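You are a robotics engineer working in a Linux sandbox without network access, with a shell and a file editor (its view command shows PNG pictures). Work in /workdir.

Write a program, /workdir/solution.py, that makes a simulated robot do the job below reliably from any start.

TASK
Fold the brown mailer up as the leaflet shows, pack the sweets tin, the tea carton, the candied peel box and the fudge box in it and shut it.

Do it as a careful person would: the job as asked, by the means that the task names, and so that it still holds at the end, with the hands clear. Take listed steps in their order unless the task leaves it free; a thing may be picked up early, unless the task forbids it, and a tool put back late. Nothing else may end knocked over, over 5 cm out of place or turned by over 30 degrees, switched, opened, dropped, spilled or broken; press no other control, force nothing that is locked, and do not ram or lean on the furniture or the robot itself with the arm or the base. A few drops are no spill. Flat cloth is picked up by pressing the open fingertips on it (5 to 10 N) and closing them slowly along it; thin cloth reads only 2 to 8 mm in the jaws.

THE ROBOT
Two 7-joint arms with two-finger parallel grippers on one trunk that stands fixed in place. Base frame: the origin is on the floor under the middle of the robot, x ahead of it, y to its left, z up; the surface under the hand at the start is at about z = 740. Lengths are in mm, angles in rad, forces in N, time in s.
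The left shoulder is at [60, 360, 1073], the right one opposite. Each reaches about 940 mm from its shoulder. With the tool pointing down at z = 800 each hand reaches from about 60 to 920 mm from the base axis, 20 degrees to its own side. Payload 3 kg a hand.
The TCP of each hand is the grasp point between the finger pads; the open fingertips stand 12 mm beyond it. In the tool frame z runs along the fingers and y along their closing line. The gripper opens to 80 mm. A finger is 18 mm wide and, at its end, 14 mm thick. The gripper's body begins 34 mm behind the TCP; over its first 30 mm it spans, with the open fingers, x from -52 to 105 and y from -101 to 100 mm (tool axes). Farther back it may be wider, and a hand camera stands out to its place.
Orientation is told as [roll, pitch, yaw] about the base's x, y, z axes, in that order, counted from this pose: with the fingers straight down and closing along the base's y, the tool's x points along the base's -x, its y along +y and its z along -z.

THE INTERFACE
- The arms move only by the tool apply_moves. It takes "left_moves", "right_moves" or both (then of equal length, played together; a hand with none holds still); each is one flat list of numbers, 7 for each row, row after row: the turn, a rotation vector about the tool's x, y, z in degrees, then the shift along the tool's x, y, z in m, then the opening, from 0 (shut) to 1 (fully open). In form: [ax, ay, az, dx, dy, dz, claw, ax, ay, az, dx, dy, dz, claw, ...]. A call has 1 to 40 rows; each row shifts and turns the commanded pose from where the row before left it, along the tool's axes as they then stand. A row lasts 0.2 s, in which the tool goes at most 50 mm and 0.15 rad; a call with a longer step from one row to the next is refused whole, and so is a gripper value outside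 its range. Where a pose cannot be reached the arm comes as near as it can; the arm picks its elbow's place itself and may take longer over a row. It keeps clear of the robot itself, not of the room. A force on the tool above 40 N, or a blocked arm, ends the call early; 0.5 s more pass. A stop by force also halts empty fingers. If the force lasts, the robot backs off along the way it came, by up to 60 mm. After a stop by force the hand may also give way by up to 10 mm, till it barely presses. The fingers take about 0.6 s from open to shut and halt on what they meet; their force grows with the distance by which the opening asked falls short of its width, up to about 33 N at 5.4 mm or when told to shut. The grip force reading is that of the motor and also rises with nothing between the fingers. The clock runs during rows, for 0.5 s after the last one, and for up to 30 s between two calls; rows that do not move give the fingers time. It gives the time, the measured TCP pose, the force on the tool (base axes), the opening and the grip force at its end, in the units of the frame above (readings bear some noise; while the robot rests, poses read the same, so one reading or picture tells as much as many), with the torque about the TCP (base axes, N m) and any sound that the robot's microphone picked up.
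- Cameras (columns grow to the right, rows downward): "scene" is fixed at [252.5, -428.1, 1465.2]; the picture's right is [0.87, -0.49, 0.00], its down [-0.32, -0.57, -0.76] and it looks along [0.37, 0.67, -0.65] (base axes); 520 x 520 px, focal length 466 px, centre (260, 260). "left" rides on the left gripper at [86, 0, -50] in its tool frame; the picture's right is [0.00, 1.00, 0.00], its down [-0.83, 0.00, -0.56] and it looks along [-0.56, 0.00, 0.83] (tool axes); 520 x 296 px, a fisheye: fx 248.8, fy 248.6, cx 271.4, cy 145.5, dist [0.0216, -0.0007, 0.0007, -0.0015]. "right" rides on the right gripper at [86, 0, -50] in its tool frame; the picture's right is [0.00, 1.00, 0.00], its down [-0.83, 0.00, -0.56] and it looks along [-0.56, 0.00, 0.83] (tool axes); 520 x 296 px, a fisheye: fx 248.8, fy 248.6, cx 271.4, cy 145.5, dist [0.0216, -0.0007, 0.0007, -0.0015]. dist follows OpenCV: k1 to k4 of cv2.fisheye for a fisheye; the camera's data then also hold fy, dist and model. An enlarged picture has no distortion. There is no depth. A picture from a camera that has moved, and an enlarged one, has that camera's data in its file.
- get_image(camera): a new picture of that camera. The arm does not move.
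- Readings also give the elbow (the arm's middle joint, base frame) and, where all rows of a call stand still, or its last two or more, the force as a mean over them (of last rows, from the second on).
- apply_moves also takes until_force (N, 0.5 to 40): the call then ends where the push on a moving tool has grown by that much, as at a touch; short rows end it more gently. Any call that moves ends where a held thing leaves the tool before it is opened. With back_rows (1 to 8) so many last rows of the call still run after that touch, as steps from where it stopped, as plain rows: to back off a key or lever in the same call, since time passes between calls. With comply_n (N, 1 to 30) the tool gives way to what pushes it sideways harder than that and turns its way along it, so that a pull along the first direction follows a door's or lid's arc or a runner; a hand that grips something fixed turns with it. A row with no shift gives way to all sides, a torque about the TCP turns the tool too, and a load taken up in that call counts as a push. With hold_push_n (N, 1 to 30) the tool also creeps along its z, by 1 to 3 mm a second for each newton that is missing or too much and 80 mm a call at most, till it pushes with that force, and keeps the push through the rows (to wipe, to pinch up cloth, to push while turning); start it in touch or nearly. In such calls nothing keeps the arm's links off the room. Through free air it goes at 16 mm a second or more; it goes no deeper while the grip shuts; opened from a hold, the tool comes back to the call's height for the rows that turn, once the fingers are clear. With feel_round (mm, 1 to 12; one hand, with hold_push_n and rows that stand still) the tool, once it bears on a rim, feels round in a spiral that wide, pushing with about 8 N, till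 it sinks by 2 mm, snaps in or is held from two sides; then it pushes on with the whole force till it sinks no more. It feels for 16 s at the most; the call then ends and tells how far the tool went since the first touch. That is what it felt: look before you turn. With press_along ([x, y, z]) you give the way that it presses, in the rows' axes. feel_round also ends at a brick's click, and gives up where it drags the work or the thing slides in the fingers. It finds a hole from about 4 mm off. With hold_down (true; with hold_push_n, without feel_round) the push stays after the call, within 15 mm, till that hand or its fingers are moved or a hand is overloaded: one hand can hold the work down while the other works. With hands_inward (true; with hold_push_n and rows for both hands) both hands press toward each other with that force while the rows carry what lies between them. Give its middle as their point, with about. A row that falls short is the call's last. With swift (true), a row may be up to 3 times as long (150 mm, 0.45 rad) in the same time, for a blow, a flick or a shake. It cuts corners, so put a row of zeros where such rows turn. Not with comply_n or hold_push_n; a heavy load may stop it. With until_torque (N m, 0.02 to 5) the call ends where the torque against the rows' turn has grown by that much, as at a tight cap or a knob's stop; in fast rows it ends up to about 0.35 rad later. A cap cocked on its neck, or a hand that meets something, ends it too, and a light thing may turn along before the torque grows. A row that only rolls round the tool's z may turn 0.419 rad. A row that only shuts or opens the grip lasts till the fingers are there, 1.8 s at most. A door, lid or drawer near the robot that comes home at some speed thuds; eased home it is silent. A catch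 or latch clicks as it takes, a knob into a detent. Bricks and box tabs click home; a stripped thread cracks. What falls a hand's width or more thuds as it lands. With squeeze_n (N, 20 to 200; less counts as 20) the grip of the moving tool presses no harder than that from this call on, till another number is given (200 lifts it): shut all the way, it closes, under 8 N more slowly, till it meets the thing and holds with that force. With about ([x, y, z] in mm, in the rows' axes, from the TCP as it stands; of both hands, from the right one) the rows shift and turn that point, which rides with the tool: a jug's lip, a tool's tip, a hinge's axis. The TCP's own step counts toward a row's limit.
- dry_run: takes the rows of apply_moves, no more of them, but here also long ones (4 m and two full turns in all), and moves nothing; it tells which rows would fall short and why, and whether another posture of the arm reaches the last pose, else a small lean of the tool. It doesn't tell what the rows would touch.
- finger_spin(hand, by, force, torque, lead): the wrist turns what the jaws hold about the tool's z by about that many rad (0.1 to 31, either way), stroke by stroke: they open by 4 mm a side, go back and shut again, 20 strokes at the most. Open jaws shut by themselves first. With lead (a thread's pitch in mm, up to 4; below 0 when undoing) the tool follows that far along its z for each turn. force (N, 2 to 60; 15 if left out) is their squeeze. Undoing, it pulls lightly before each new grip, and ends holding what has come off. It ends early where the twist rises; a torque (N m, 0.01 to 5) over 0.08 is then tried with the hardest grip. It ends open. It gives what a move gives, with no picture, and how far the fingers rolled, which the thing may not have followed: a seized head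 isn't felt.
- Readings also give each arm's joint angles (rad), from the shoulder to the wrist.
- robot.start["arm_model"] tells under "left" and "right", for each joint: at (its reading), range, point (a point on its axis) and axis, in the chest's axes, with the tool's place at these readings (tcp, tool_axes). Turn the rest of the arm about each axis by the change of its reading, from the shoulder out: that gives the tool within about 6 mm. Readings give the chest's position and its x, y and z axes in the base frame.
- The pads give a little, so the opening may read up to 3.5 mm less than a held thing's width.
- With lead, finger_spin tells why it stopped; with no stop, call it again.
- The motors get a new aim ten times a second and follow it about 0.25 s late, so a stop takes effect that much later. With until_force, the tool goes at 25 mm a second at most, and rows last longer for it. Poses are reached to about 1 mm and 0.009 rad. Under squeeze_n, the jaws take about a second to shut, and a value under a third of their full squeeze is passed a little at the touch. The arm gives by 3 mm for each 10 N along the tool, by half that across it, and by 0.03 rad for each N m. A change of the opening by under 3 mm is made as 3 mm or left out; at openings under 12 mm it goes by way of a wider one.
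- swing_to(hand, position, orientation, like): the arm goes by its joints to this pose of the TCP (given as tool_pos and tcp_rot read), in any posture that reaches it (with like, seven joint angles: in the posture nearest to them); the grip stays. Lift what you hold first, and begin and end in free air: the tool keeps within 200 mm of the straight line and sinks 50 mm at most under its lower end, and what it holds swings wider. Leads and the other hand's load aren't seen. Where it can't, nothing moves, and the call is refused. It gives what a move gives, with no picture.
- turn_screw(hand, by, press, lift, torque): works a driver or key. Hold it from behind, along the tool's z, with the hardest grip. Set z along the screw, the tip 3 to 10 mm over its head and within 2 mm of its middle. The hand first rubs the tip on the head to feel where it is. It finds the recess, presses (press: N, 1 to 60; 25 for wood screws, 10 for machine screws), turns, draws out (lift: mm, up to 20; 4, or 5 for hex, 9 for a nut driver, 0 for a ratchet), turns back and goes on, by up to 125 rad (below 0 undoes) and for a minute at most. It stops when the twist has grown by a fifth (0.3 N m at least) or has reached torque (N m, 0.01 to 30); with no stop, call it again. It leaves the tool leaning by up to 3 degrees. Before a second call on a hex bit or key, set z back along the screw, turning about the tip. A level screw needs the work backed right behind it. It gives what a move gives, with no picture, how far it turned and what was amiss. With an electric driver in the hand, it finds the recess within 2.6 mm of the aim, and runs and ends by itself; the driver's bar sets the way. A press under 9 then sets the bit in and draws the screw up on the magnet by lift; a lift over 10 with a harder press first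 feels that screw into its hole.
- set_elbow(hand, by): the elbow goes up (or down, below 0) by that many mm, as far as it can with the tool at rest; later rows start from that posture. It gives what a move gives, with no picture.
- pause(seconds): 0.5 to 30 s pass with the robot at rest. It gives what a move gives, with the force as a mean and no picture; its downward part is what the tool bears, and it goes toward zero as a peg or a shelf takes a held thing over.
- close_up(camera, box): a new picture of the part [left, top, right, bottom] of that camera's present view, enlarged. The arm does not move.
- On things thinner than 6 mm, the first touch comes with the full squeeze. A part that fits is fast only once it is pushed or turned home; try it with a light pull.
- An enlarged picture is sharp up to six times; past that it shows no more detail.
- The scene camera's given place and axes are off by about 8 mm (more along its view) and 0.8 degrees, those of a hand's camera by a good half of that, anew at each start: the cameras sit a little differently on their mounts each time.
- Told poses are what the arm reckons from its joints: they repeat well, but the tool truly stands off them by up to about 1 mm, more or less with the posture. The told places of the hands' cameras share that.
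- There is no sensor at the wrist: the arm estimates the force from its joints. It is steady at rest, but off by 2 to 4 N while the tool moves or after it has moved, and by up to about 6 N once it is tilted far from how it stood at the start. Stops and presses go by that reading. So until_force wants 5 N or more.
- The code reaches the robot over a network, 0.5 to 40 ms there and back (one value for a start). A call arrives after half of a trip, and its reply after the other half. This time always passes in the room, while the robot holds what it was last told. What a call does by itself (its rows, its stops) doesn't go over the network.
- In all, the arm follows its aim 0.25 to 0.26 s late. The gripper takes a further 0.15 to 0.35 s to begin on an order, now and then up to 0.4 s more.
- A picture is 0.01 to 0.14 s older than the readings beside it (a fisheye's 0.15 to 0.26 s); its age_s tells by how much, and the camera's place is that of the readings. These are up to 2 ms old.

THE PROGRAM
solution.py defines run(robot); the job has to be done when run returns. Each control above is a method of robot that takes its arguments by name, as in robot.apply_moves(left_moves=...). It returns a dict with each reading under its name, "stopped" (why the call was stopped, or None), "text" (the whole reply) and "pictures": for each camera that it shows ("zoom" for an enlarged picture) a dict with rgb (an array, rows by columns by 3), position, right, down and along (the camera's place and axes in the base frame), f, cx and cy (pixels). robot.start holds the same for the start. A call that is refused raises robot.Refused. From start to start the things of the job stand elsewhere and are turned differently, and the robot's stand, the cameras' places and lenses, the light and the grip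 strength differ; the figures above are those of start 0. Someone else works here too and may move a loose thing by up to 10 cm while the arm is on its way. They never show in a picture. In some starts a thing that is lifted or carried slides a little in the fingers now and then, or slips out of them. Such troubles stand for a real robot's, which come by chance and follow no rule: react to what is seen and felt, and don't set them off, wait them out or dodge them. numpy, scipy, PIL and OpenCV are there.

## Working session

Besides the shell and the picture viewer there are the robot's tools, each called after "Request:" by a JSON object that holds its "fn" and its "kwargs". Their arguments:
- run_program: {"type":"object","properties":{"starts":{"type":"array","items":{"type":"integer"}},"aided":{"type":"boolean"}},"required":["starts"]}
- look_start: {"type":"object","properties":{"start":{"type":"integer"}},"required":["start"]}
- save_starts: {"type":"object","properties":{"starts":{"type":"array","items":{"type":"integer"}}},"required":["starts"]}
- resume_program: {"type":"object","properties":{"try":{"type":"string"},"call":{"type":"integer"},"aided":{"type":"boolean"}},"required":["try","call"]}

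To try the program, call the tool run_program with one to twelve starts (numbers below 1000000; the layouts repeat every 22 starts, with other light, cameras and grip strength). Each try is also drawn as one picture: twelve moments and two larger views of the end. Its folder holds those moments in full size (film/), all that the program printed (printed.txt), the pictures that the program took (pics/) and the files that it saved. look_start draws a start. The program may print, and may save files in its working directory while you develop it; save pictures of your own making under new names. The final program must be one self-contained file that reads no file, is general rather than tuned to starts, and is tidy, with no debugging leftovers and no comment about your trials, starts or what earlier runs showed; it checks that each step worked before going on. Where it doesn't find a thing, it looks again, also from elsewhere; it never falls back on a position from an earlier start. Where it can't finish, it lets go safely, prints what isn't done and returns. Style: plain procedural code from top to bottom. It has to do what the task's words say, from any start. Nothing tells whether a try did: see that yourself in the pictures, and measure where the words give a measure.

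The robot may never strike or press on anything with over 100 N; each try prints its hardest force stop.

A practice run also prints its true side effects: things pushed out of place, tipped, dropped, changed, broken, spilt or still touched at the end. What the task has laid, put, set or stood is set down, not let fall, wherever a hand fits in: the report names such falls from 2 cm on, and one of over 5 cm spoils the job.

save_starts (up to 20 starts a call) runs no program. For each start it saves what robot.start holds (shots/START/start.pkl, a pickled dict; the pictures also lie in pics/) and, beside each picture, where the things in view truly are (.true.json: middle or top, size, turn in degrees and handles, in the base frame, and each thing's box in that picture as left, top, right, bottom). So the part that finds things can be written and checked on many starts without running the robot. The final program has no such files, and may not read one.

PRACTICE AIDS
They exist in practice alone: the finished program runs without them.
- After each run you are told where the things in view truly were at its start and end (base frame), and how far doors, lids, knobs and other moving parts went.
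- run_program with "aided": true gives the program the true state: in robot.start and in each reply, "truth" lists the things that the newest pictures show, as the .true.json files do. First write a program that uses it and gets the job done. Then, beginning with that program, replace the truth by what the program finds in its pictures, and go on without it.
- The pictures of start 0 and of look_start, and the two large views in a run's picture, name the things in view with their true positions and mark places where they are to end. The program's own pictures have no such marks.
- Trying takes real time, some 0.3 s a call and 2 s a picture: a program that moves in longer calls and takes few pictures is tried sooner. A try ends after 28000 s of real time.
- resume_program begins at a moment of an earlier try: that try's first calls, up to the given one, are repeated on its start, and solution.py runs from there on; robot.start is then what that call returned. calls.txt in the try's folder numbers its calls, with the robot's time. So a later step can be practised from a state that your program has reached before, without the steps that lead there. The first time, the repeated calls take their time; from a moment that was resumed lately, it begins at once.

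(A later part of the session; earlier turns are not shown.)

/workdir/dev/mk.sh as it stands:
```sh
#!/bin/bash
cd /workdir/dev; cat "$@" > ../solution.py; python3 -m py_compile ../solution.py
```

View /workdir/pics/a.png

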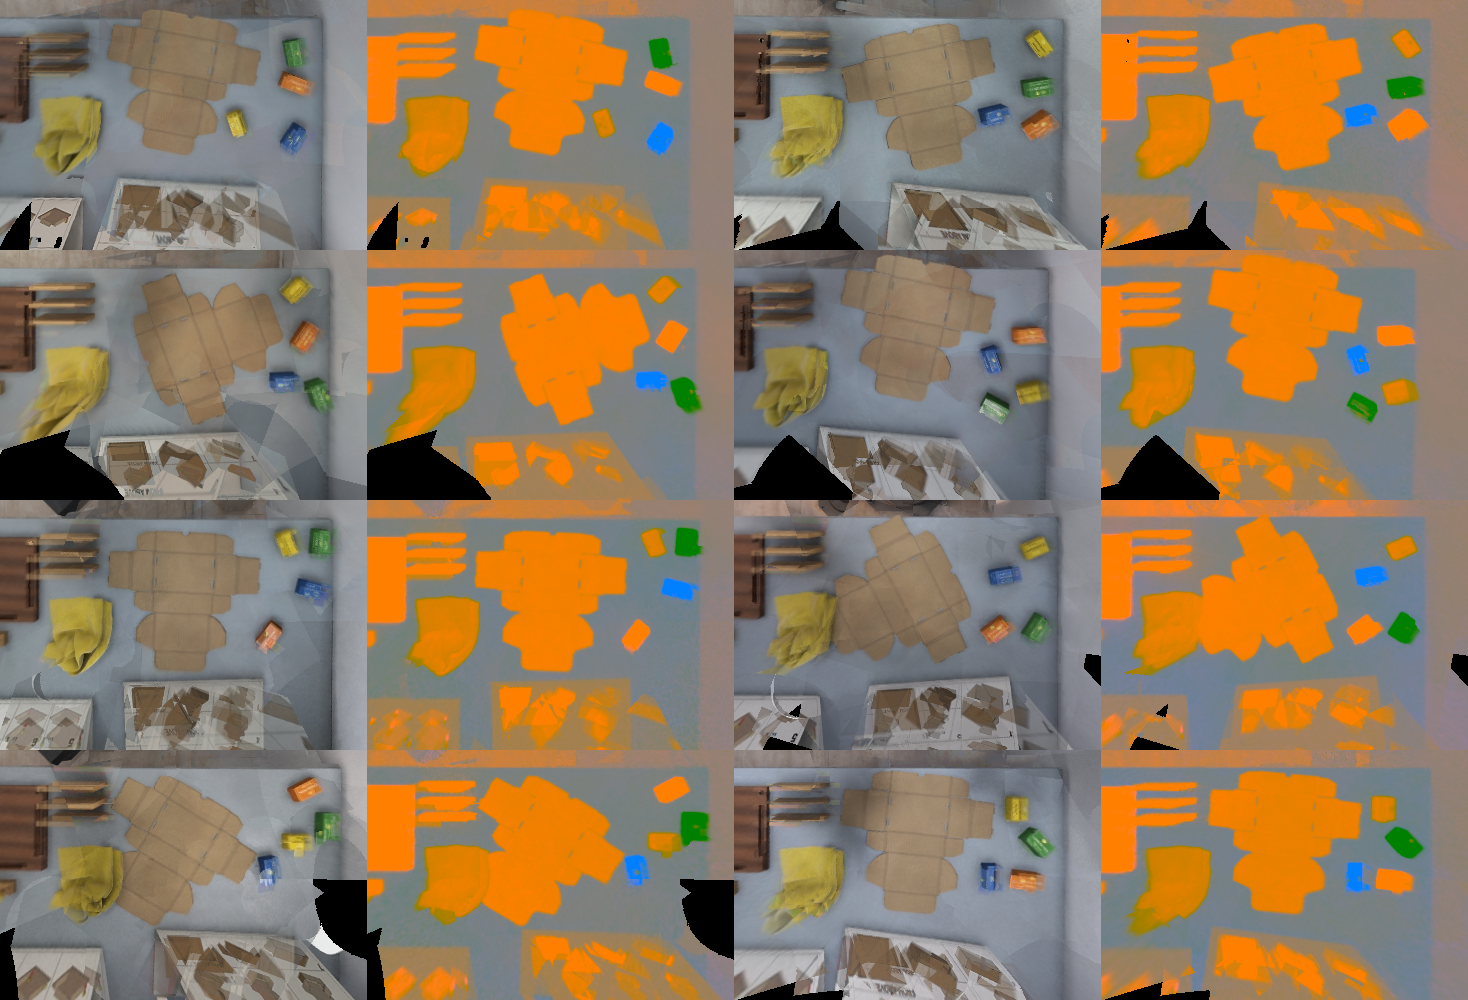

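```bash
cd /workdir; for r in 05{6,7,8,9}_start4 06{0,1,2}_start4; do echo "## $r: $(sed -n '/^def main/,$p' runs/$r/solution.py | tail -n +2 | tr '\n' ';' | cut -c1-420)"; grep -v swing runs/$r/printed.txt | cut -c1-190 | awk 'NR<=3 || /\[(top|held|rel|later|up|be rel|fe rel|betop|fetop|tuck|free|away|handed|165|170|down2|-5|-10|b)\]/' | head -24; done 2>/dev/null | cut -c1-460 | head -120
```

```text
## 056_start4:     setB(512,138,-94); h='right'; H='left'; x=38;    hold=lambda dz,dy=0: mp(SG[H]*25,20+dy,3+9*cs(24)[1]+dz,180,-24);    def P(th,feed=0,low=12):;        tx=np.interp(th,(0,60,130),(12,15,32)); c,s=cs(tx);        return edge_pose(x,*hinge_pt(-1,61.5-feed-low,th),tx);    G.cmd={'left':hold(-6,-2),'right':P(145)}; G.claw={'left':1,'right':0};    for th in (145,150,155,160,165,170):;        move(right=P(th),step=3); re
[145] t=21.8 |l [-25.7  22.1   5.9] F[-1  5 10] o80.0/0 |r [ 36.7 -28.   29.7] F[ 1 -2  6] o0.0/19 fw=138 rfe=-6 lfe=-6 M[-0.3  4.   1. ] -93/0
[150] t=22.7 |l [-25.7  22.1   5.9] F[-1  5 10] o80.0/0 |r [ 36.8 -25.7  27.2] F[ 3 -3 10] o0.0/20 fw=142 rfe=-13 lfe=-13 M[-0.3  4.   1. ] -93/0
[155] t=23.6 |l [-25.7  22.1   5.9] F[-1  5 10] o80.0/0 |r [ 36.7 -23.8  24.9] F[ 4 -5 12] o0.0/20 fw=145 rfe=-22 lfe=-22 M[-0.3  4.   1. ] -93/0
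[165] t=25.4 |l [-25.8  21.7   5.9] F[-2  5 10] o80.0/0 |r [ 36.6 -21.7  21.7] F[ 6 -7 23] o0.0/20 fw=150 rfe=-40 lfe=-40 M[-0.3  4.   1. ] -93/0
[170] t=26.3 |l [-25.8  21.6   5.9] F[-1  5 10] o80.0/0 |r [ 36.6 -20.   19.2] F[ 7 -7 27] o0.0/20 fw=156 rfe=-58 lfe=-62 M[-0.3  4.   1. ] -93/0
[held] t=30.9 |l [-25.8  21.7   5.9] F[-2  5 10] o80.0/0 |r [ 36.5 -19.9  19.1] F[ 6 -7 27] o0.0/20 fw=157 rfe=-58 lfe=-64 M[-0.3  4.   1. ] -93/0
[rel] t=33.4 |l [-25.9  21.2   6. ] F[-1  3 11] o80.0/0 |r [ 37.8 -82.6  45.2] F[0 1 0] o0.0/20 fw=92 rfe=-31 lfe=-34 M[-0.3  4.   1. ] -93/0
[later] t=43.9 |l [-25.9  21.2   6. ] F[-2  2 11] o80.0/0 |r [ 38.1 -82.1  45.2] F[0 1 0] o0.0/20 fw=92 rfe=-31 lfe=-34 M[-0.3  4.   1. ] -93/0
## 057_start4:     setB(501,137,-89.3);    G.cmd['left']=up('left',-8);    move(right=mp(150,-20,290,30));    right_back('right');    move(right=mp(150,-50,290,30));    take_front('right');    move(left=up('left',120),step=30);    side_wall('left');
aborted
## 058_start4:     setB(501,137,-89.3);    G.cmd['left']=up('left',-8);    take_front('right');    move(right=hgrip('right',90,-2),left=up('left',120),step=30);    move(left=mp(-220,60,290,-40));    right_back('left');    move(left=mp(-220,60,290,0));    side_wall('left');
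[grip] t=171.4 |l [-199.7   -1.8    2.6] F[-2 -1 13] o79.7/0 |r [ 40.  -68.9  42.7] F[-1  0  0] o2.9/25 fw=76 rfe=82 lfe=82 lbe=75 rbe=75 bw=70 M[0. 0. 2.] -89/0
[pushed] t=180.3 |l [-30.1  51.1 216.1] F[0 1 1] o0.0/19 |r [ 39.5 -58.4  44. ] F[-1 -1  4] o2.9/25 tf=1 fw=90 rfe=82 rbe=75 l=3 bw=92 M[-1.  0.  2.] -89/0
[rel] t=182.2 |r [ 39.5 -58.4  44. ] F[-1 -1  4] o2.9/25 fw=90 rfe=82 tf=1 rbe=75 bw=77 lfe=82 l=1 M[-1.  0.  1.] -89/0
[down2] t=202.0 |l [-83.1  -4.9  43.1] F[10 -5 37] o46.4/6 |r [ 40.5 -58.   43.6] F[2 1 2] o2.9/24 lwt=27 liw=105 low=89 lfe=90 fw=90 lbe=89 rfe=82 bw=71 rbe=74 M[1. 1. 1.] -90/0
[b] t=204.4 |l [-80.9  -4.8  42.5] F[13 -2 31] o37.1/24 |r [ 38.5 -57.9  43.6] F[-2  2  2] o2.9/25 liw=110 lwt=26 low=90 lfe=90 fw=89 lbe=89 rfe=82 bw=72 rbe=74 M[-1.  2.  1.] -89/0
[-5] t=207.5 |l [-82.9  -4.9  39.6] F[13  1 24] o33.9/22 |r [ 36.6 -58.3  43.6] F[-6  2  2] o2.9/24 liw=111 lwt=28 low=90 lfe=90 fw=89 lbe=89 rfe=82 bw=72 rbe=74 M[-3.  1.  1.] -89/0
[-10] t=208.4 |l [-84.1  -4.8  39.8] F[ 9  0 25] o34.6/24 |r [ 36.6 -58.3  43.6] F[-6  2  2] o2.9/26 liw=112 lwt=30 low=90 lfe=90 fw=89 lbe=89 rfe=82 bw=73 rbe=74 M[-3.  1.  1.] -89/0
[away] t=212.5 |l [-89.6  -7.5  74.1] F[0 1 0] o29.8/0 |r [ 39.  -58.5  43.6] F[-2  0 -1] o2.9/24 liw=73 lwt=31 fw=90 low=71 rfe=82 lfe=88 lbe=83 row=1 rbe=74 bw=74 M[-1.  0.  2.] -89/0
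## 059_start4:     setB(501,137,-89.3); A,arc,Pn=side_paths('left');    G.cmd={'left':A(72,66,44)[0],'right':hgrip('right',90,-2)}; G.claw={'left':44/80,'right':0};    side_finish('left');
[down0] t=200.1 |l [-86.4  -6.8  63.5] F[-2  1  8] o43.8/0 |r [ 40.7 -58.   43.6] F[4 0 4] o2.9/25 lwt=45 liw=60 low=91 fw=90 lfe=98 rfe=82 lbe=98 rbe=74 bw=71 M[1. 1. 1.] -90/0
[propped] t=205.7 |l [-86.1  -7.6  60.6] F[0 1 2] o44.2/0 |r [113.8  57.5 134.9] F[-1  1 -3] o11.8/0 lwt=49 rlw=2 liw=60 low=89 lfe=89 lbe=92 fw=81 l=2 rbe=74 bw=74 M[ -4.2 -13.    1. ] -101
[down] t=207.0 |l [-83.9  -7.2  44.1] F[2 2 5] o44.5/1 |r [113.9  57.5 135.1] F[ 0  1 -3] o11.8/0 liw=88 lwt=43 rlw=2 low=89 lfe=89 lbe=91 fw=80 l=2 bw=74 rbe=74 M[ -4.2 -13.    1. ] -101/0
[down2] t=208.2 |l [-85.5  -6.   34.5] F[ 7 -1 18] o45.4/3 |r [114.   57.3 135.2] F[ 0  0 -3] o11.8/0 liw=102 low=89 lwt=38 rlw=2 lfe=89 lbe=89 fw=80 l=1 bw=75 rbe=74 M[ -4.2 -13.    1. ] -1
[b] t=210.6 |l [-87.   -6.5  31.8] F[ 3  0 10] o37.8/20 |r [113.9  57.6 135.1] F[ 0  1 -2] o11.8/1 liw=112 low=90 rlw=3 lwt=36 lfe=89 lbe=89 fw=80 bw=76 rbe=74 l=5 M[-5.1 -7.9  1. ] -98/0
[-5] t=214.3 |l [-89.8  -6.5  31.1] F[-1  1  7] o28.2/25 |r [113.6  57.6 135.1] F[ 1  0 -2] o11.8/0 liw=114 low=90 rlw=2 lwt=42 lfe=90 lbe=89 fw=80 bw=77 rbe=74 l=4 M[-6.1 -6.9  1. ] -97/0
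[-10] t=215.2 |l [-89.8  -7.4  30.3] F[-1  0  4] o26.9/21 |r [113.6  57.6 135.2] F[ 0  0 -2] o11.8/0 liw=115 low=90 rlw=3 lwt=44 lfe=90 lbe=90 fw=80 bw=78 rbe=74 l=5 M[-4.1 -7.   1. ] -96/0
[away] t=220.7 |l [-89.5  -7.9  89.7] F[-1  1  0] o30.1/1 |r [113.4  57.7 135. ] F[ 0  1 -3] o11.8/0 rlw=2 liw=105 low=89 lwt=42 lfe=89 lbe=89 fw=80 rbe=74 l=2 bw=82 M[-15.1  -7.8  40. ] -96
[free] t=222.3 |l [-147.5   -8.   196.2] F[0 1 0] o29.8/0 |r [113.5  57.2 134.7] F[ 0  0 -2] o49.9/0 lfe=82 fw=80 liw=67 low=51 lwt=28 tf=0 lbe=75 rfe=81 rlw=1 bw=1 M[-102.2  -93.8   58. ] -
## 060_start4:     setB(516,138,-93); G.cmd['left']=up('left',-5);    move(right=up('right',70),left=up('left',100),step=30);    move(left=mp(-150,90,150,-90),step=45);    grip_front('right');    slide('right',500,138,-90); trueB();    crease();    back_wall(); trueB();    back_ear('left'); front_ear('left');    p=[flap_hold('left',100),flap_hold('left',5)]; stage('left',p);    move(left=p,claw=80,step=35);    move(left=flap_hold('
[grip] t=53.2 |l [-149.6   88.9  149.5] F[0 1 1] o80.0/0 |r [ 55.3 -58.9  46.4] F[-2 -1 -2] o2.9/25 rfe=-31 fw=90 lfe=-34 M[0. 0. 2.] -93/0
[dragged] t=55.0 |l [-144.8  112.6  149.5] F[0 1 1] o80.0/0 |r [ 55.6 -58.1  46.2] F[-2 -1 -2] o2.9/25 rfe=-31 fw=90 lfe=-34 M[1. 1. 2.] -90/0
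[press] t=58.1 |l [-55. 133.   5.] F[ 0 -1 10] o79.4/0 |r [ 54.5 -59.1  46.3] F[-2 -1 -2] o2.9/24 rfe=-31 fw=90 M[-0.  0.  2.] -90/0
[free] t=76.9 |l [-60.  118.9 132.6] F[ 1  1 -1] o80.0/0 |r [199.7   0.6   3.2] F[ 2 -3 14] o80.0/0 rfe=-31 bw=7 fw=90 M[-1.  1.  2.] -90/0
[top] t=93.2 |l [-30.5   0.6  54.8] F[0 2 4] o0.0/20 |r [199.5   0.6   3.2] F[-1 -1 11] o80.0/0 l=6 bw=137 fw=90 rbe=-2 lbe=-2 rfe=-31 M[-1. -4.  2.] -89/0
[rel] t=101.1 |l [-29.3 136.8 208. ] F[0 0 1] o0.0/20 |r [199.4   0.7   3.1] F[-1 -2 12] o80.0/0 tf=1 rbe=-1 rfe=-31 l=1 bw=77 fw=90 M[-1. -5.  2.] -89/0
[up] t=102.0 |r [199.4   0.7   3.1] F[-1 -1 10] o80.0/0 tf=1 rbe=-1 rfe=-31 bw=77 fw=90 M[-1. -5.  2.] -89/0
[betop] t=114.2 |l [-24.6  11.7  47.9] F[0 0 0] o80.0/0 |r [200.    2.4   3.2] F[-2 -1 11] o80.0/0 lbe=134 bw=68 fw=90 l=1 rbe=-1 rfe=-31 M[-1. -1.  2.] -88/0
[be rel] t=120.6 |l [-105.   -13.5  102.2] F[2 1 0] o79.7/0 |r [200.1   2.4   3.2] F[-2 -1 11] o80.0/0 lbe=76 lfe=-34 rbe=-1 rfe=-31 lwt=1 bw=68 fw=90 M[-1.  0.  2.] -88/0
[fetop] t=131.4 |l [-65.2 -71.5  21.9] F[-1  3  0] o80.0/0 |r [200.4   3.1   3.3] F[-1 -1 11] o80.0/0 lfe=152 fw=84 rbe=-1 rfe=-31 bw=68 M[1.1 8.  2. ] -91/0
[fe rel] t=138.1 |l [-126.5  -82.3   90.3] F[-1  2  0] o80.0/0 |r [200.4   3.1   3.2] F[ 0 -2 11] o80.0/0 lfe=87 rbe=-1 rfe=-31 bw=68 fw=82 M[1.1 8.  2. ] -91/0
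[betop] t=154.8 |l [-199.6    1.2    2.7] F[-2 -1 13] o80.0/0 |r [23.9 10.8 48.1] F[ 0 -1 -2] o80.0/0 rbe=129 fw=82 bw=69 lfe=87 rfe=-31 M[1.1 7.  2. ] -91/0
[be rel] t=161.2 |l [-199.6    1.2    2.7] F[-2  0 12] o80.0/0 |r [105.9 -14.1 102.9] F[-2  0 -2] o80.0/0 rbe=73 rfe=-31 lfe=87 lbe=76 bw=68 fw=82 M[1.1 7.  2. ] -91/0
[fetop] t=169.6 |l [-199.5    1.6    2.7] F[-1  0 12] o80.0/0 |r [ 64.9 -71.9  22.6] F[ 0  0 -1] o80.0/0 rfe=149 fw=85 lfe=87 lbe=76 rbe=73 bw=68 M[ 1.2 10.   2. ] -91/0
[fe rel] t=176.3 |l [-199.5    1.6    2.7] F[-2  0 12] o80.0/0 |r [127.7 -83.3  90.4] F[-2 -1 -2] o80.0/0 rfe=85 lfe=87 lbe=76 fw=84 bw=68 M[1.2 9.  2. ] -91/0
[tuck] t=184.2 |l [-200.3  -14.4    2.7] F[-2  0 12] o80.0/0 |r [ 42.5  58.5 213.4] F[-1  1 -2] o2.6/25 tf=-0 l=1 lfe=87 lbe=76 bw=90 fw=84 M[-0.  0.  2.] -91/0
## 061_start4:     setB(505,137,-91); G.cmd['right']=tgrip('right'); G.claw['right']=0; G.show=('right',);    move(left=up('left',120),step=30);    side_wall('left');
[rolled] t=191.1 |l [-233.8   -7.7   17.3] F[0 0 1] o0.0/20 |r [ 95.3  58.7 219.6] F[-1  1 -2] o2.6/25 liw=-1 lwt=-1 l=2 low=-3 lbe=76 lfe=87 bw=88 fw=83 M[ 4.1 -3.9 24. ] -91/14
[engaged] t=194.7 |l [-226.2   -8.    23.2] F[-2  0  0] o0.0/20 |r [ 43.6  59.9 216.2] F[4 0 4] o2.6/24 liw=5 tf=1 lwt=6 l=2 low=10 lbe=76 lfe=87 bw=88 fw=84 M[ 6.1 -3.9  3. ] -91/1
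[40] t=196.4 |l [-202.5   -7.5   69.3] F[-1  1  0] o0.0/19 |r [ 43.6  59.9 215.9] F[4 1 3] o2.6/25 liw=12 tf=1 lwt=13 low=26 l=2 lbe=77 lfe=87 bw=87 fw=84 M[ 5.1 -4.9  3. ] -91/1
[down2] t=205.6 |l [-89.8  -8.6  27.5] F[1 1 1] o44.8/1 |r [ 42.1  58.8 213.9] F[0 0 0] o2.6/25 low=90 liw=60 lwt=93 lfe=90 lbe=90 fw=85 bw=87 l=3 M[ 0.1 -6.   2. ] -91/0
[b] t=208.6 |l [-90.7  -7.9  28.7] F[-3  2  3] o11.5/25 |r [ 42.6  59.2 213.9] F[2 1 0] o2.6/25 liw=110 low=90 lwt=70 lfe=90 lbe=90 fw=86 bw=87 l=3 M[ 1.1 -5.   2. ] -91/0
[-5] t=211.7 |l [-91.3  -7.5  27.6] F[-2  2  0] o9.9/22 |r [ 42.4  59.3 213.6] F[ 2 -1 -1] o2.6/25 liw=101 low=90 lwt=80 lfe=90 lbe=90 tf=0 fw=86 bw=87 l=2 M[ 0.1 -5.   2. ] -91/0
[-10] t=212.6 |l [-91.9  -7.8  27.7] F[-2  1  0] o11.2/25 |r [ 42.6  59.3 213.7] F[ 1 -1  0] o2.6/25 liw=101 low=90 lwt=80 lfe=90 lbe=90 tf=0 fw=86 bw=87 l=2 M[ 0.1 -5.   2. ] -91/0
[away] t=216.5 |l [-89.9  -8.2  90.4] F[-1  1  1] o29.4/0 |r [ 41.9  58.9 213.6] F[ 0  1 -2] o2.6/25 lwt=80 tf=1 liw=100 low=90 lfe=90 lbe=90 l=1 fw=88 bw=88 M[-0.9 -4.   2. ] -91/0
## 062_start4:     setB(505,137,-91); G.cmd['right']=tgrip('right'); G.claw['right']=0; G.show=('right','left');    move(left=mp(-200,-20,200),step=40);    hand_over('left');    side_wall('right');
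[handed] t=227.1 |l [-42.2  59.4 213.3] F[1 1 0] o2.6/25 |r [152.   19.3 276.8] F[-1 -1  0] o39.7/0 tf=1 l=0 lwt=80 bw=88 lbe=90 liw=100 low=90 lfe=90 fw=88 M[ 0.1 -4.   2. ] -91/0
[rolled] t=232.1 |l [-110.2   58.8  219.3] F[2 0 3] o2.6/25 |r [229.9  -8.2  65.2] F[-2  0 -1] o0.0/20 tf=1 rwt=0 l=1 rbe=73 bw=89 M[-5.9 -4.1 30. ] -91/18
[touch] t=233.0 |l [-111.5   59.2  219.2] F[0 0 2] o2.6/25 |r [215.7  -8.2  65.8] F[3 0 1] o0.0/20 tf=1 rwt=1 row=2 l=1 rbe=73 bw=89 M[-9.9 -3.2 29. ] -91/17
[down2] t=242.6 |l [-41.5  59.2 213.5] F[2 0 1] o2.6/25 |r [88.9 -7.8 28.1] F[-2  0  4] o44.8/1 row=90 riw=54 rwt=99 rfe=90 rbe=90 tf=2 fw=88 bw=88 l=1 M[ 0.1 -5.   2. ] -91/0
[b] t=244.5 |l [-42.9  59.7 213.2] F[-1  0  0] o2.6/25 |r [90.  -7.2 29.9] F[1 0 4] o11.2/26 riw=108 row=90 rwt=72 rfe=90 rbe=90 tf=1 fw=88 bw=87 l=2 M[-1.9 -4.   2. ] -91/0
[-5] t=247.6 |l [-41.9  59.6 213.6] F[ 0  0 -1] o2.6/25 |r [90.2 -8.2 28.6] F[ 1 -2  2] o9.9/25 riw=100 row=90 rwt=80 rfe=90 rbe=90 tf=2 fw=88 bw=88 l=1 M[-0.9 -5.   2. ] -91/0
[-10] t=248.6 |l [-42.   59.6 213.6] F[-1  0 -1] o2.6/25 |r [91.1 -7.9 28.7] F[1 0 1] o11.2/25 riw=100 row=90 rwt=80 rfe=90 rbe=90 tf=2 fw=88 bw=88 l=1 M[ 0.1 -4.   2. ] -91/0
[away] t=251.6 |l [-41.8  59.5 213.4] F[ 1  1 -1] o2.6/25 |r [89.2 -7.6 90.3] F[-1  0 -4] o30.4/0 rwt=80 tf=1 riw=99 row=90 rfe=90 rbe=90 fw=89 bw=89 M[-1. -1.  2.] -91/0
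```

```bash
cd /workdir; ls; ls src dev; wc -l src/*.py dev/*.py; cat mk.sh
```

```text
__pycache__
dev
mk.sh
pics
runs
shots
solution.py
src
start0
dev:
arm.py
col.py
common.py
e1.py
e10.py
e11.py
e12.py
e13.py
e14.py
e15.py
e16.py
e17.py
e18.py
e2.py
e3.py
e4.py
e5.py
e6.py
e7.py
e8.py
e9.py
f1.py
f10.py
f11.py
f12.py
f2.py
f3.py
f4.py
f5.py
f6.py
f7.py
f8.py
f9.py
fake.py
g1.py
g2.py
g3.py
g4.py
geo.py
items.py
jl.py
k1.py
k2.py
kin.py
lay.py
lib0.py
m1.py
mk.sh
ops.py
ops2.py
ops3.py
ops4.py
rect.py
t0.py
tail0.py
top.py
top2.py
v1.py
v2.py
v3.py
v4.py
v5.py
wall.py

src:
a_head.py
b_arms.py
c_see.py
d_room.py
y_main.py
   225 src/a_head.py
   273 src/b_arms.py
   232 src/c_see.py
    72 src/d_room.py
     8 src/y_main.py
    67 dev/arm.py
    24 dev/col.py
    31 dev/common.py
    18 dev/e1.py
    21 dev/e10.py
    22 dev/e11.py
     5 dev/e12.py
    15 dev/e13.py
     8 dev/e14.py
     4 dev/e15.py
    13 dev/e16.py
    27 dev/e17.py
     8 dev/e18.py
    23 dev/e2.py
    26 dev/e3.py
    26 dev/e4.py
    30 dev/e5.py
    23 dev/e6.py
    22 dev/e7.py
    28 dev/e8.py
     7 dev/e9.py
    17 dev/f1.py
    13 dev/f10.py
     5 dev/f11.py
    14 dev/f12.py
    16 dev/f2.py
    10 dev/f3.py
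     9 dev/f4.py
    13 dev/f5.py
    35 dev/f6.py
    14 dev/f7.py
    22 dev/f8.py
     9 dev/f9.py
    23 dev/fake.py
    34 dev/g1.py
    36 dev/g2.py
    36 dev/g3.py
     9 dev/g4.py
    63 dev/geo.py
    15 dev/items.py
     5 dev/jl.py
    10 dev/k1.py
     6 dev/k2.py
    29 dev/kin.py
    12 dev/lay.py
   128 dev/lib0.py
     5 dev/m1.py
   237 dev/ops.py
    96 dev/ops2.py
   175 dev/ops3.py
    49 dev/ops4.py
    24 dev/rect.py
    12 dev/t0.py
    27 dev/tail0.py
    15 dev/top.py
    13 dev/top2.py
    22 dev/v1.py
    13 dev/v2.py
    13 dev/v3.py
    20 dev/v4.py
    17 dev/v5.py
    15 dev/wall.py
  2594 total
#!/bin/bash
cd /workdir; cat src/[a-y]_*.py > solution.py; for f in "$@"; do cat dev/$f.py >> solution.py; done; python3 -m py_compile solution.py
```

```bash
cd /workdir; cat src/a_head.py
```

```text
"""Folds the brown mailer as its leaflet shows, packs the four goods in it and shuts it.

Lengths are in mm and angles in degrees, but for the arms' joints (rad). The mailer's frame has its origin
on the table under the middle of its base, x toward its right side wall, y toward its lid and z up.
"""
from collections import namedtuple
from types import SimpleNamespace

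import cv2
import numpy as np
from scipy import ndimage
from scipy.spatial import cKDTree
from scipy.spatial.transform import Rotation

TABLE = 740.0
HANDS = ('left', 'right')
CAMERAS = ('left', 'right', 'scene')
OTHER = {'left': 'right', 'right': 'left'}
SIDE = {'left': -1, 'right': 1}
DOWN = np.diag([-1.0, 1.0, -1.0])

# Length, width and height of each of the goods, and its colour as log(red / green), log(blue / green).
GOODS = {
    'sweets tin': ((70, 46, 20), (0.12, -1.1)),
    'tea carton': ((76, 46, 20), (-0.40, -0.55)),
    'candied peel box': ((76, 44, 19), (0.42, -0.50)),
    'fudge box': ((72, 44, 20), (-0.27, 0.30)),
}
TABLE_HUE = np.array([-0.045, 0.03])
CARD_HUE = np.array([0.16, -0.255])

# The flat blank. Each panel has a parent, a point and the axis of its crease, and an outline.
PANELS = {
    'base': (None, (0, 0), (0, 0), [(-93, -59), (93, -59), (93, 59), (-93, 59)]),
    'front wall': ('base', (0, -59), (-1, 0), [(-90, -120.5), (90, -120.5), (90, -59), (-90, -59)]),
    'back wall': ('base', (0, 59), (1, 0), [(-90, 59), (90, 59), (90, 122), (-90, 122)]),
    'lid': ('back wall', (0, 122), (1, 0), [(-82, 122), (82, 122), (82, 237), (-82, 237)]),
    'tuck': ('lid', (0, 237), (1, 0), [(-77.5, 237), (77.5, 237), (77.5, 272), (71, 288), (55, 294),
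                                       (-55, 294), (-71, 288), (-77.5, 272)]),
}
RIGHT_PANELS = {
    'front ear': ('front wall', 90, [(90, -118.5), (118, -116.5), (143.5, -103), (143.5, -65), (140, -61.5),
                                     (90, -61.5)]),
    'back ear': ('back wall', 90, [(90, 61.5), (140, 61.5), (143.5, 65), (143.5, 104), (118, 117.5), (90, 120)]),
    'outer wall': ('base', 93, [(93, -60.5), (156, -60.5), (156, 60.5), (93, 60.5)]),
    'wall top': ('outer wall', 156, [(156, -58), (163, -58), (163, 58), (156, 58)]),
    'inner wall': ('wall top', 163, [(163, -56), (222, -53), (222, 53), (163, 56)]),
    'wing': ('lid', 82, [(82, 124), (93, 142), (102, 152), (114, 162), (135.5, 174), (135.5, 212), (82, 231)]),
}
PANELS.update({
    f'{hand} {name}': (f'{hand} {parent}' if parent in RIGHT_PANELS else parent, (side * x, 0), (0, -side),
                       [(side * u, v) for u, v in outline][::side])
    for hand, side in SIDE.items() for name, (parent, x, outline) in RIGHT_PANELS.items()})

Pose = namedtuple('Pose', 'T gap')
S = SimpleNamespace()


class Trouble(Exception):
    """A step did not go as it should."""


class Slip(Trouble):
    """What a hand held has left its fingers."""


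# ---------------------------------------------------------------- geometry

def cs(angle):
    return np.cos(np.radians(angle)), np.sin(np.radians(angle))


def turn(axis, angle):
    """Rotation matrix about a unit axis."""
    c, s = cs(angle)
    x, y, z = axis
    cross = np.array([[0, -z, y], [z, 0, -x], [-y, x, 0]])
    return np.eye(3) + s * cross + (1 - c) * cross @ cross


def rx(angle):
    return turn((1, 0, 0), angle)


def ry(angle):
    return turn((0, 1, 0), angle)


def rz(angle):
    return turn((0, 0, 1), angle)


def frame(rotation, origin):
    T = np.eye(4)
    T[:3, :3], T[:3, 3] = rotation, origin
    return T


def flat(x, y, yaw):
    """A frame that lies on the table."""
    return frame(rz(yaw), (x, y, TABLE))


def pivot(point, rotation):
    point = np.array(point, float)
    return frame(rotation, point - rotation @ point)


def carry(T, points):
    return np.asarray(points, float) @ T[:3, :3].T + T[:3, 3]


def seen_from(T, points):
    return (np.asarray(points, float) - T[:3, 3]) @ T[:3, :3]


def unit(vectors):
    return vectors / (np.linalg.norm(vectors, axis=-1, keepdims=True) + 1e-9)


def wrap(angle, period=360):
    return (angle + period / 2) % period - period / 2


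def blend(A, B, t):
    spin = Rotation.from_matrix(A[:3, :3].T @ B[:3, :3]).as_rotvec()
    return frame(A[:3, :3] @ Rotation.from_rotvec(spin * t).as_matrix(), A[:3, 3] * (1 - t) + B[:3, 3] * t)


def steps_between(A, B, step, spin):
    angle = np.arccos(np.clip((np.trace(A[:3, :3].T @ B[:3, :3]) - 1) / 2, -1, 1))
    return max(1, int(np.ceil(max(np.linalg.norm(A[:3, 3] - B[:3, 3]) / step, angle / spin) - 1e-3)))


def slab(outline, half):
    """A flat piece: points along its outline with their tangents, and the half planes of its hull."""
    corners = np.array(outline, float)
    points, tangents = [], []
    for a, b in zip(corners, np.roll(corners, -1, 0)):
        n = max(1, int(np.linalg.norm(b - a) / 5))
        points += [[*(a + (b - a) * (i + 0.5) / n), half] for i in range(n)]
        tangents += [[*unit(b - a), 0]] * n
    hull = cv2.convexHull(corners.astype(np.float32))[:, 0].astype(float)
    normals = unit(np.roll(hull, -1, 0) - hull)[:, ::-1] * (1, -1)
    return SimpleNamespace(points=np.array(points), tangents=np.array(tangents), half=half, corners=corners,
                           normals=normals, limits=(normals * hull).sum(1))


SLABS = {name: slab(panel[3], 1.5) for name, panel in PANELS.items()}
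SLABS.update({name: slab(np.array([(-1, -1), (1, -1), (1, 1), (-1, 1)]) * size[:2] / 2, size[2] / 2)
              for name, (size, _) in GOODS.items()})


def pieces(state):
    """The frames of a thing's flat pieces. A state holds its name, its place and its creases' angles."""
    root = frame(rz(state['yaw']), (state['x'], state['y'], TABLE + state.get('z', 0)))
    if state['name'] in GOODS:
        return {state['name']: root}
    frames = {}
    for name, (parent, point, axis, _) in PANELS.items():
        frames[name] = frames[parent] if parent else root
        if state.get(name):
            frames[name] = frames[name] @ pivot((*point, 1.5), turn((*axis, 0), state[name]))
    return frames


def place(state=None):
    """The frame under a thing; the mailer's if none is named."""
    state = state or S.mailer
    return flat(state['x'], state['y'], state['yaw'])


def surface(state, spacing=14):
    """Points spread over a thing's flat pieces."""
    clouds = []
    for name, T in pieces(state).items():
        piece = SLABS[name]
        low, high = piece.corners.min(0), piece.corners.max(0)
        inner = np.mgrid[low[0]:high[0]:spacing, low[1]:high[1]:spacing].reshape(2, -1).T
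        inner = inner[(inner @ piece.normals.T < piece.limits).all(1)]
        clouds.append(carry(T, np.vstack([piece.points[::2], np.c_[inner, np.full(len(inner), piece.half)]])))
    return np.vstack(clouds)


def tips(x, y, z, yaw=0, tx=0, ty=0, gap=0):
    """A hand's pose by the middle between its fingertips, in the mailer's frame.

    At yaw 0 its camera is toward the front and the fingers close along x; tx leans it to the front, ty to the right.
    """
    R = rx(tx) @ ry(ty) @ rz(yaw + 90) @ DOWN
    return Pose(frame(R, np.array([x, y, z]) - 12 * R[:, 2]), gap)


def moved(T, pose):
    return Pose(T @ pose.T, pose.gap)


def shifted(pose, x=0, y=0, z=0):
    return moved(frame(np.eye(3), (x, y, z)), pose)


def backed(pose, distance):
    return Pose(pose.T @ frame(np.eye(3), (0, 0, -distance)), pose.gap)


def opened(pose, gap):
    return Pose(pose.T, gap)


def within(T):
    """Turns poses that are given in the frame T into poses in the mailer's frame."""
    return np.linalg.inv(place()) @ T


def dense(path, step=30, spin=0.12):
    poses = path[:1]
    for a, b in zip(path, path[1:]):
        poses += between(a, b, steps_between(a.T, b.T, step, spin))
    return poses


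def between(a, b, count):
    return [Pose(blend(a.T, b.T, t), a.gap + (b.gap - a.gap) * t) for t in np.arange(1, count + 1) / count]
```

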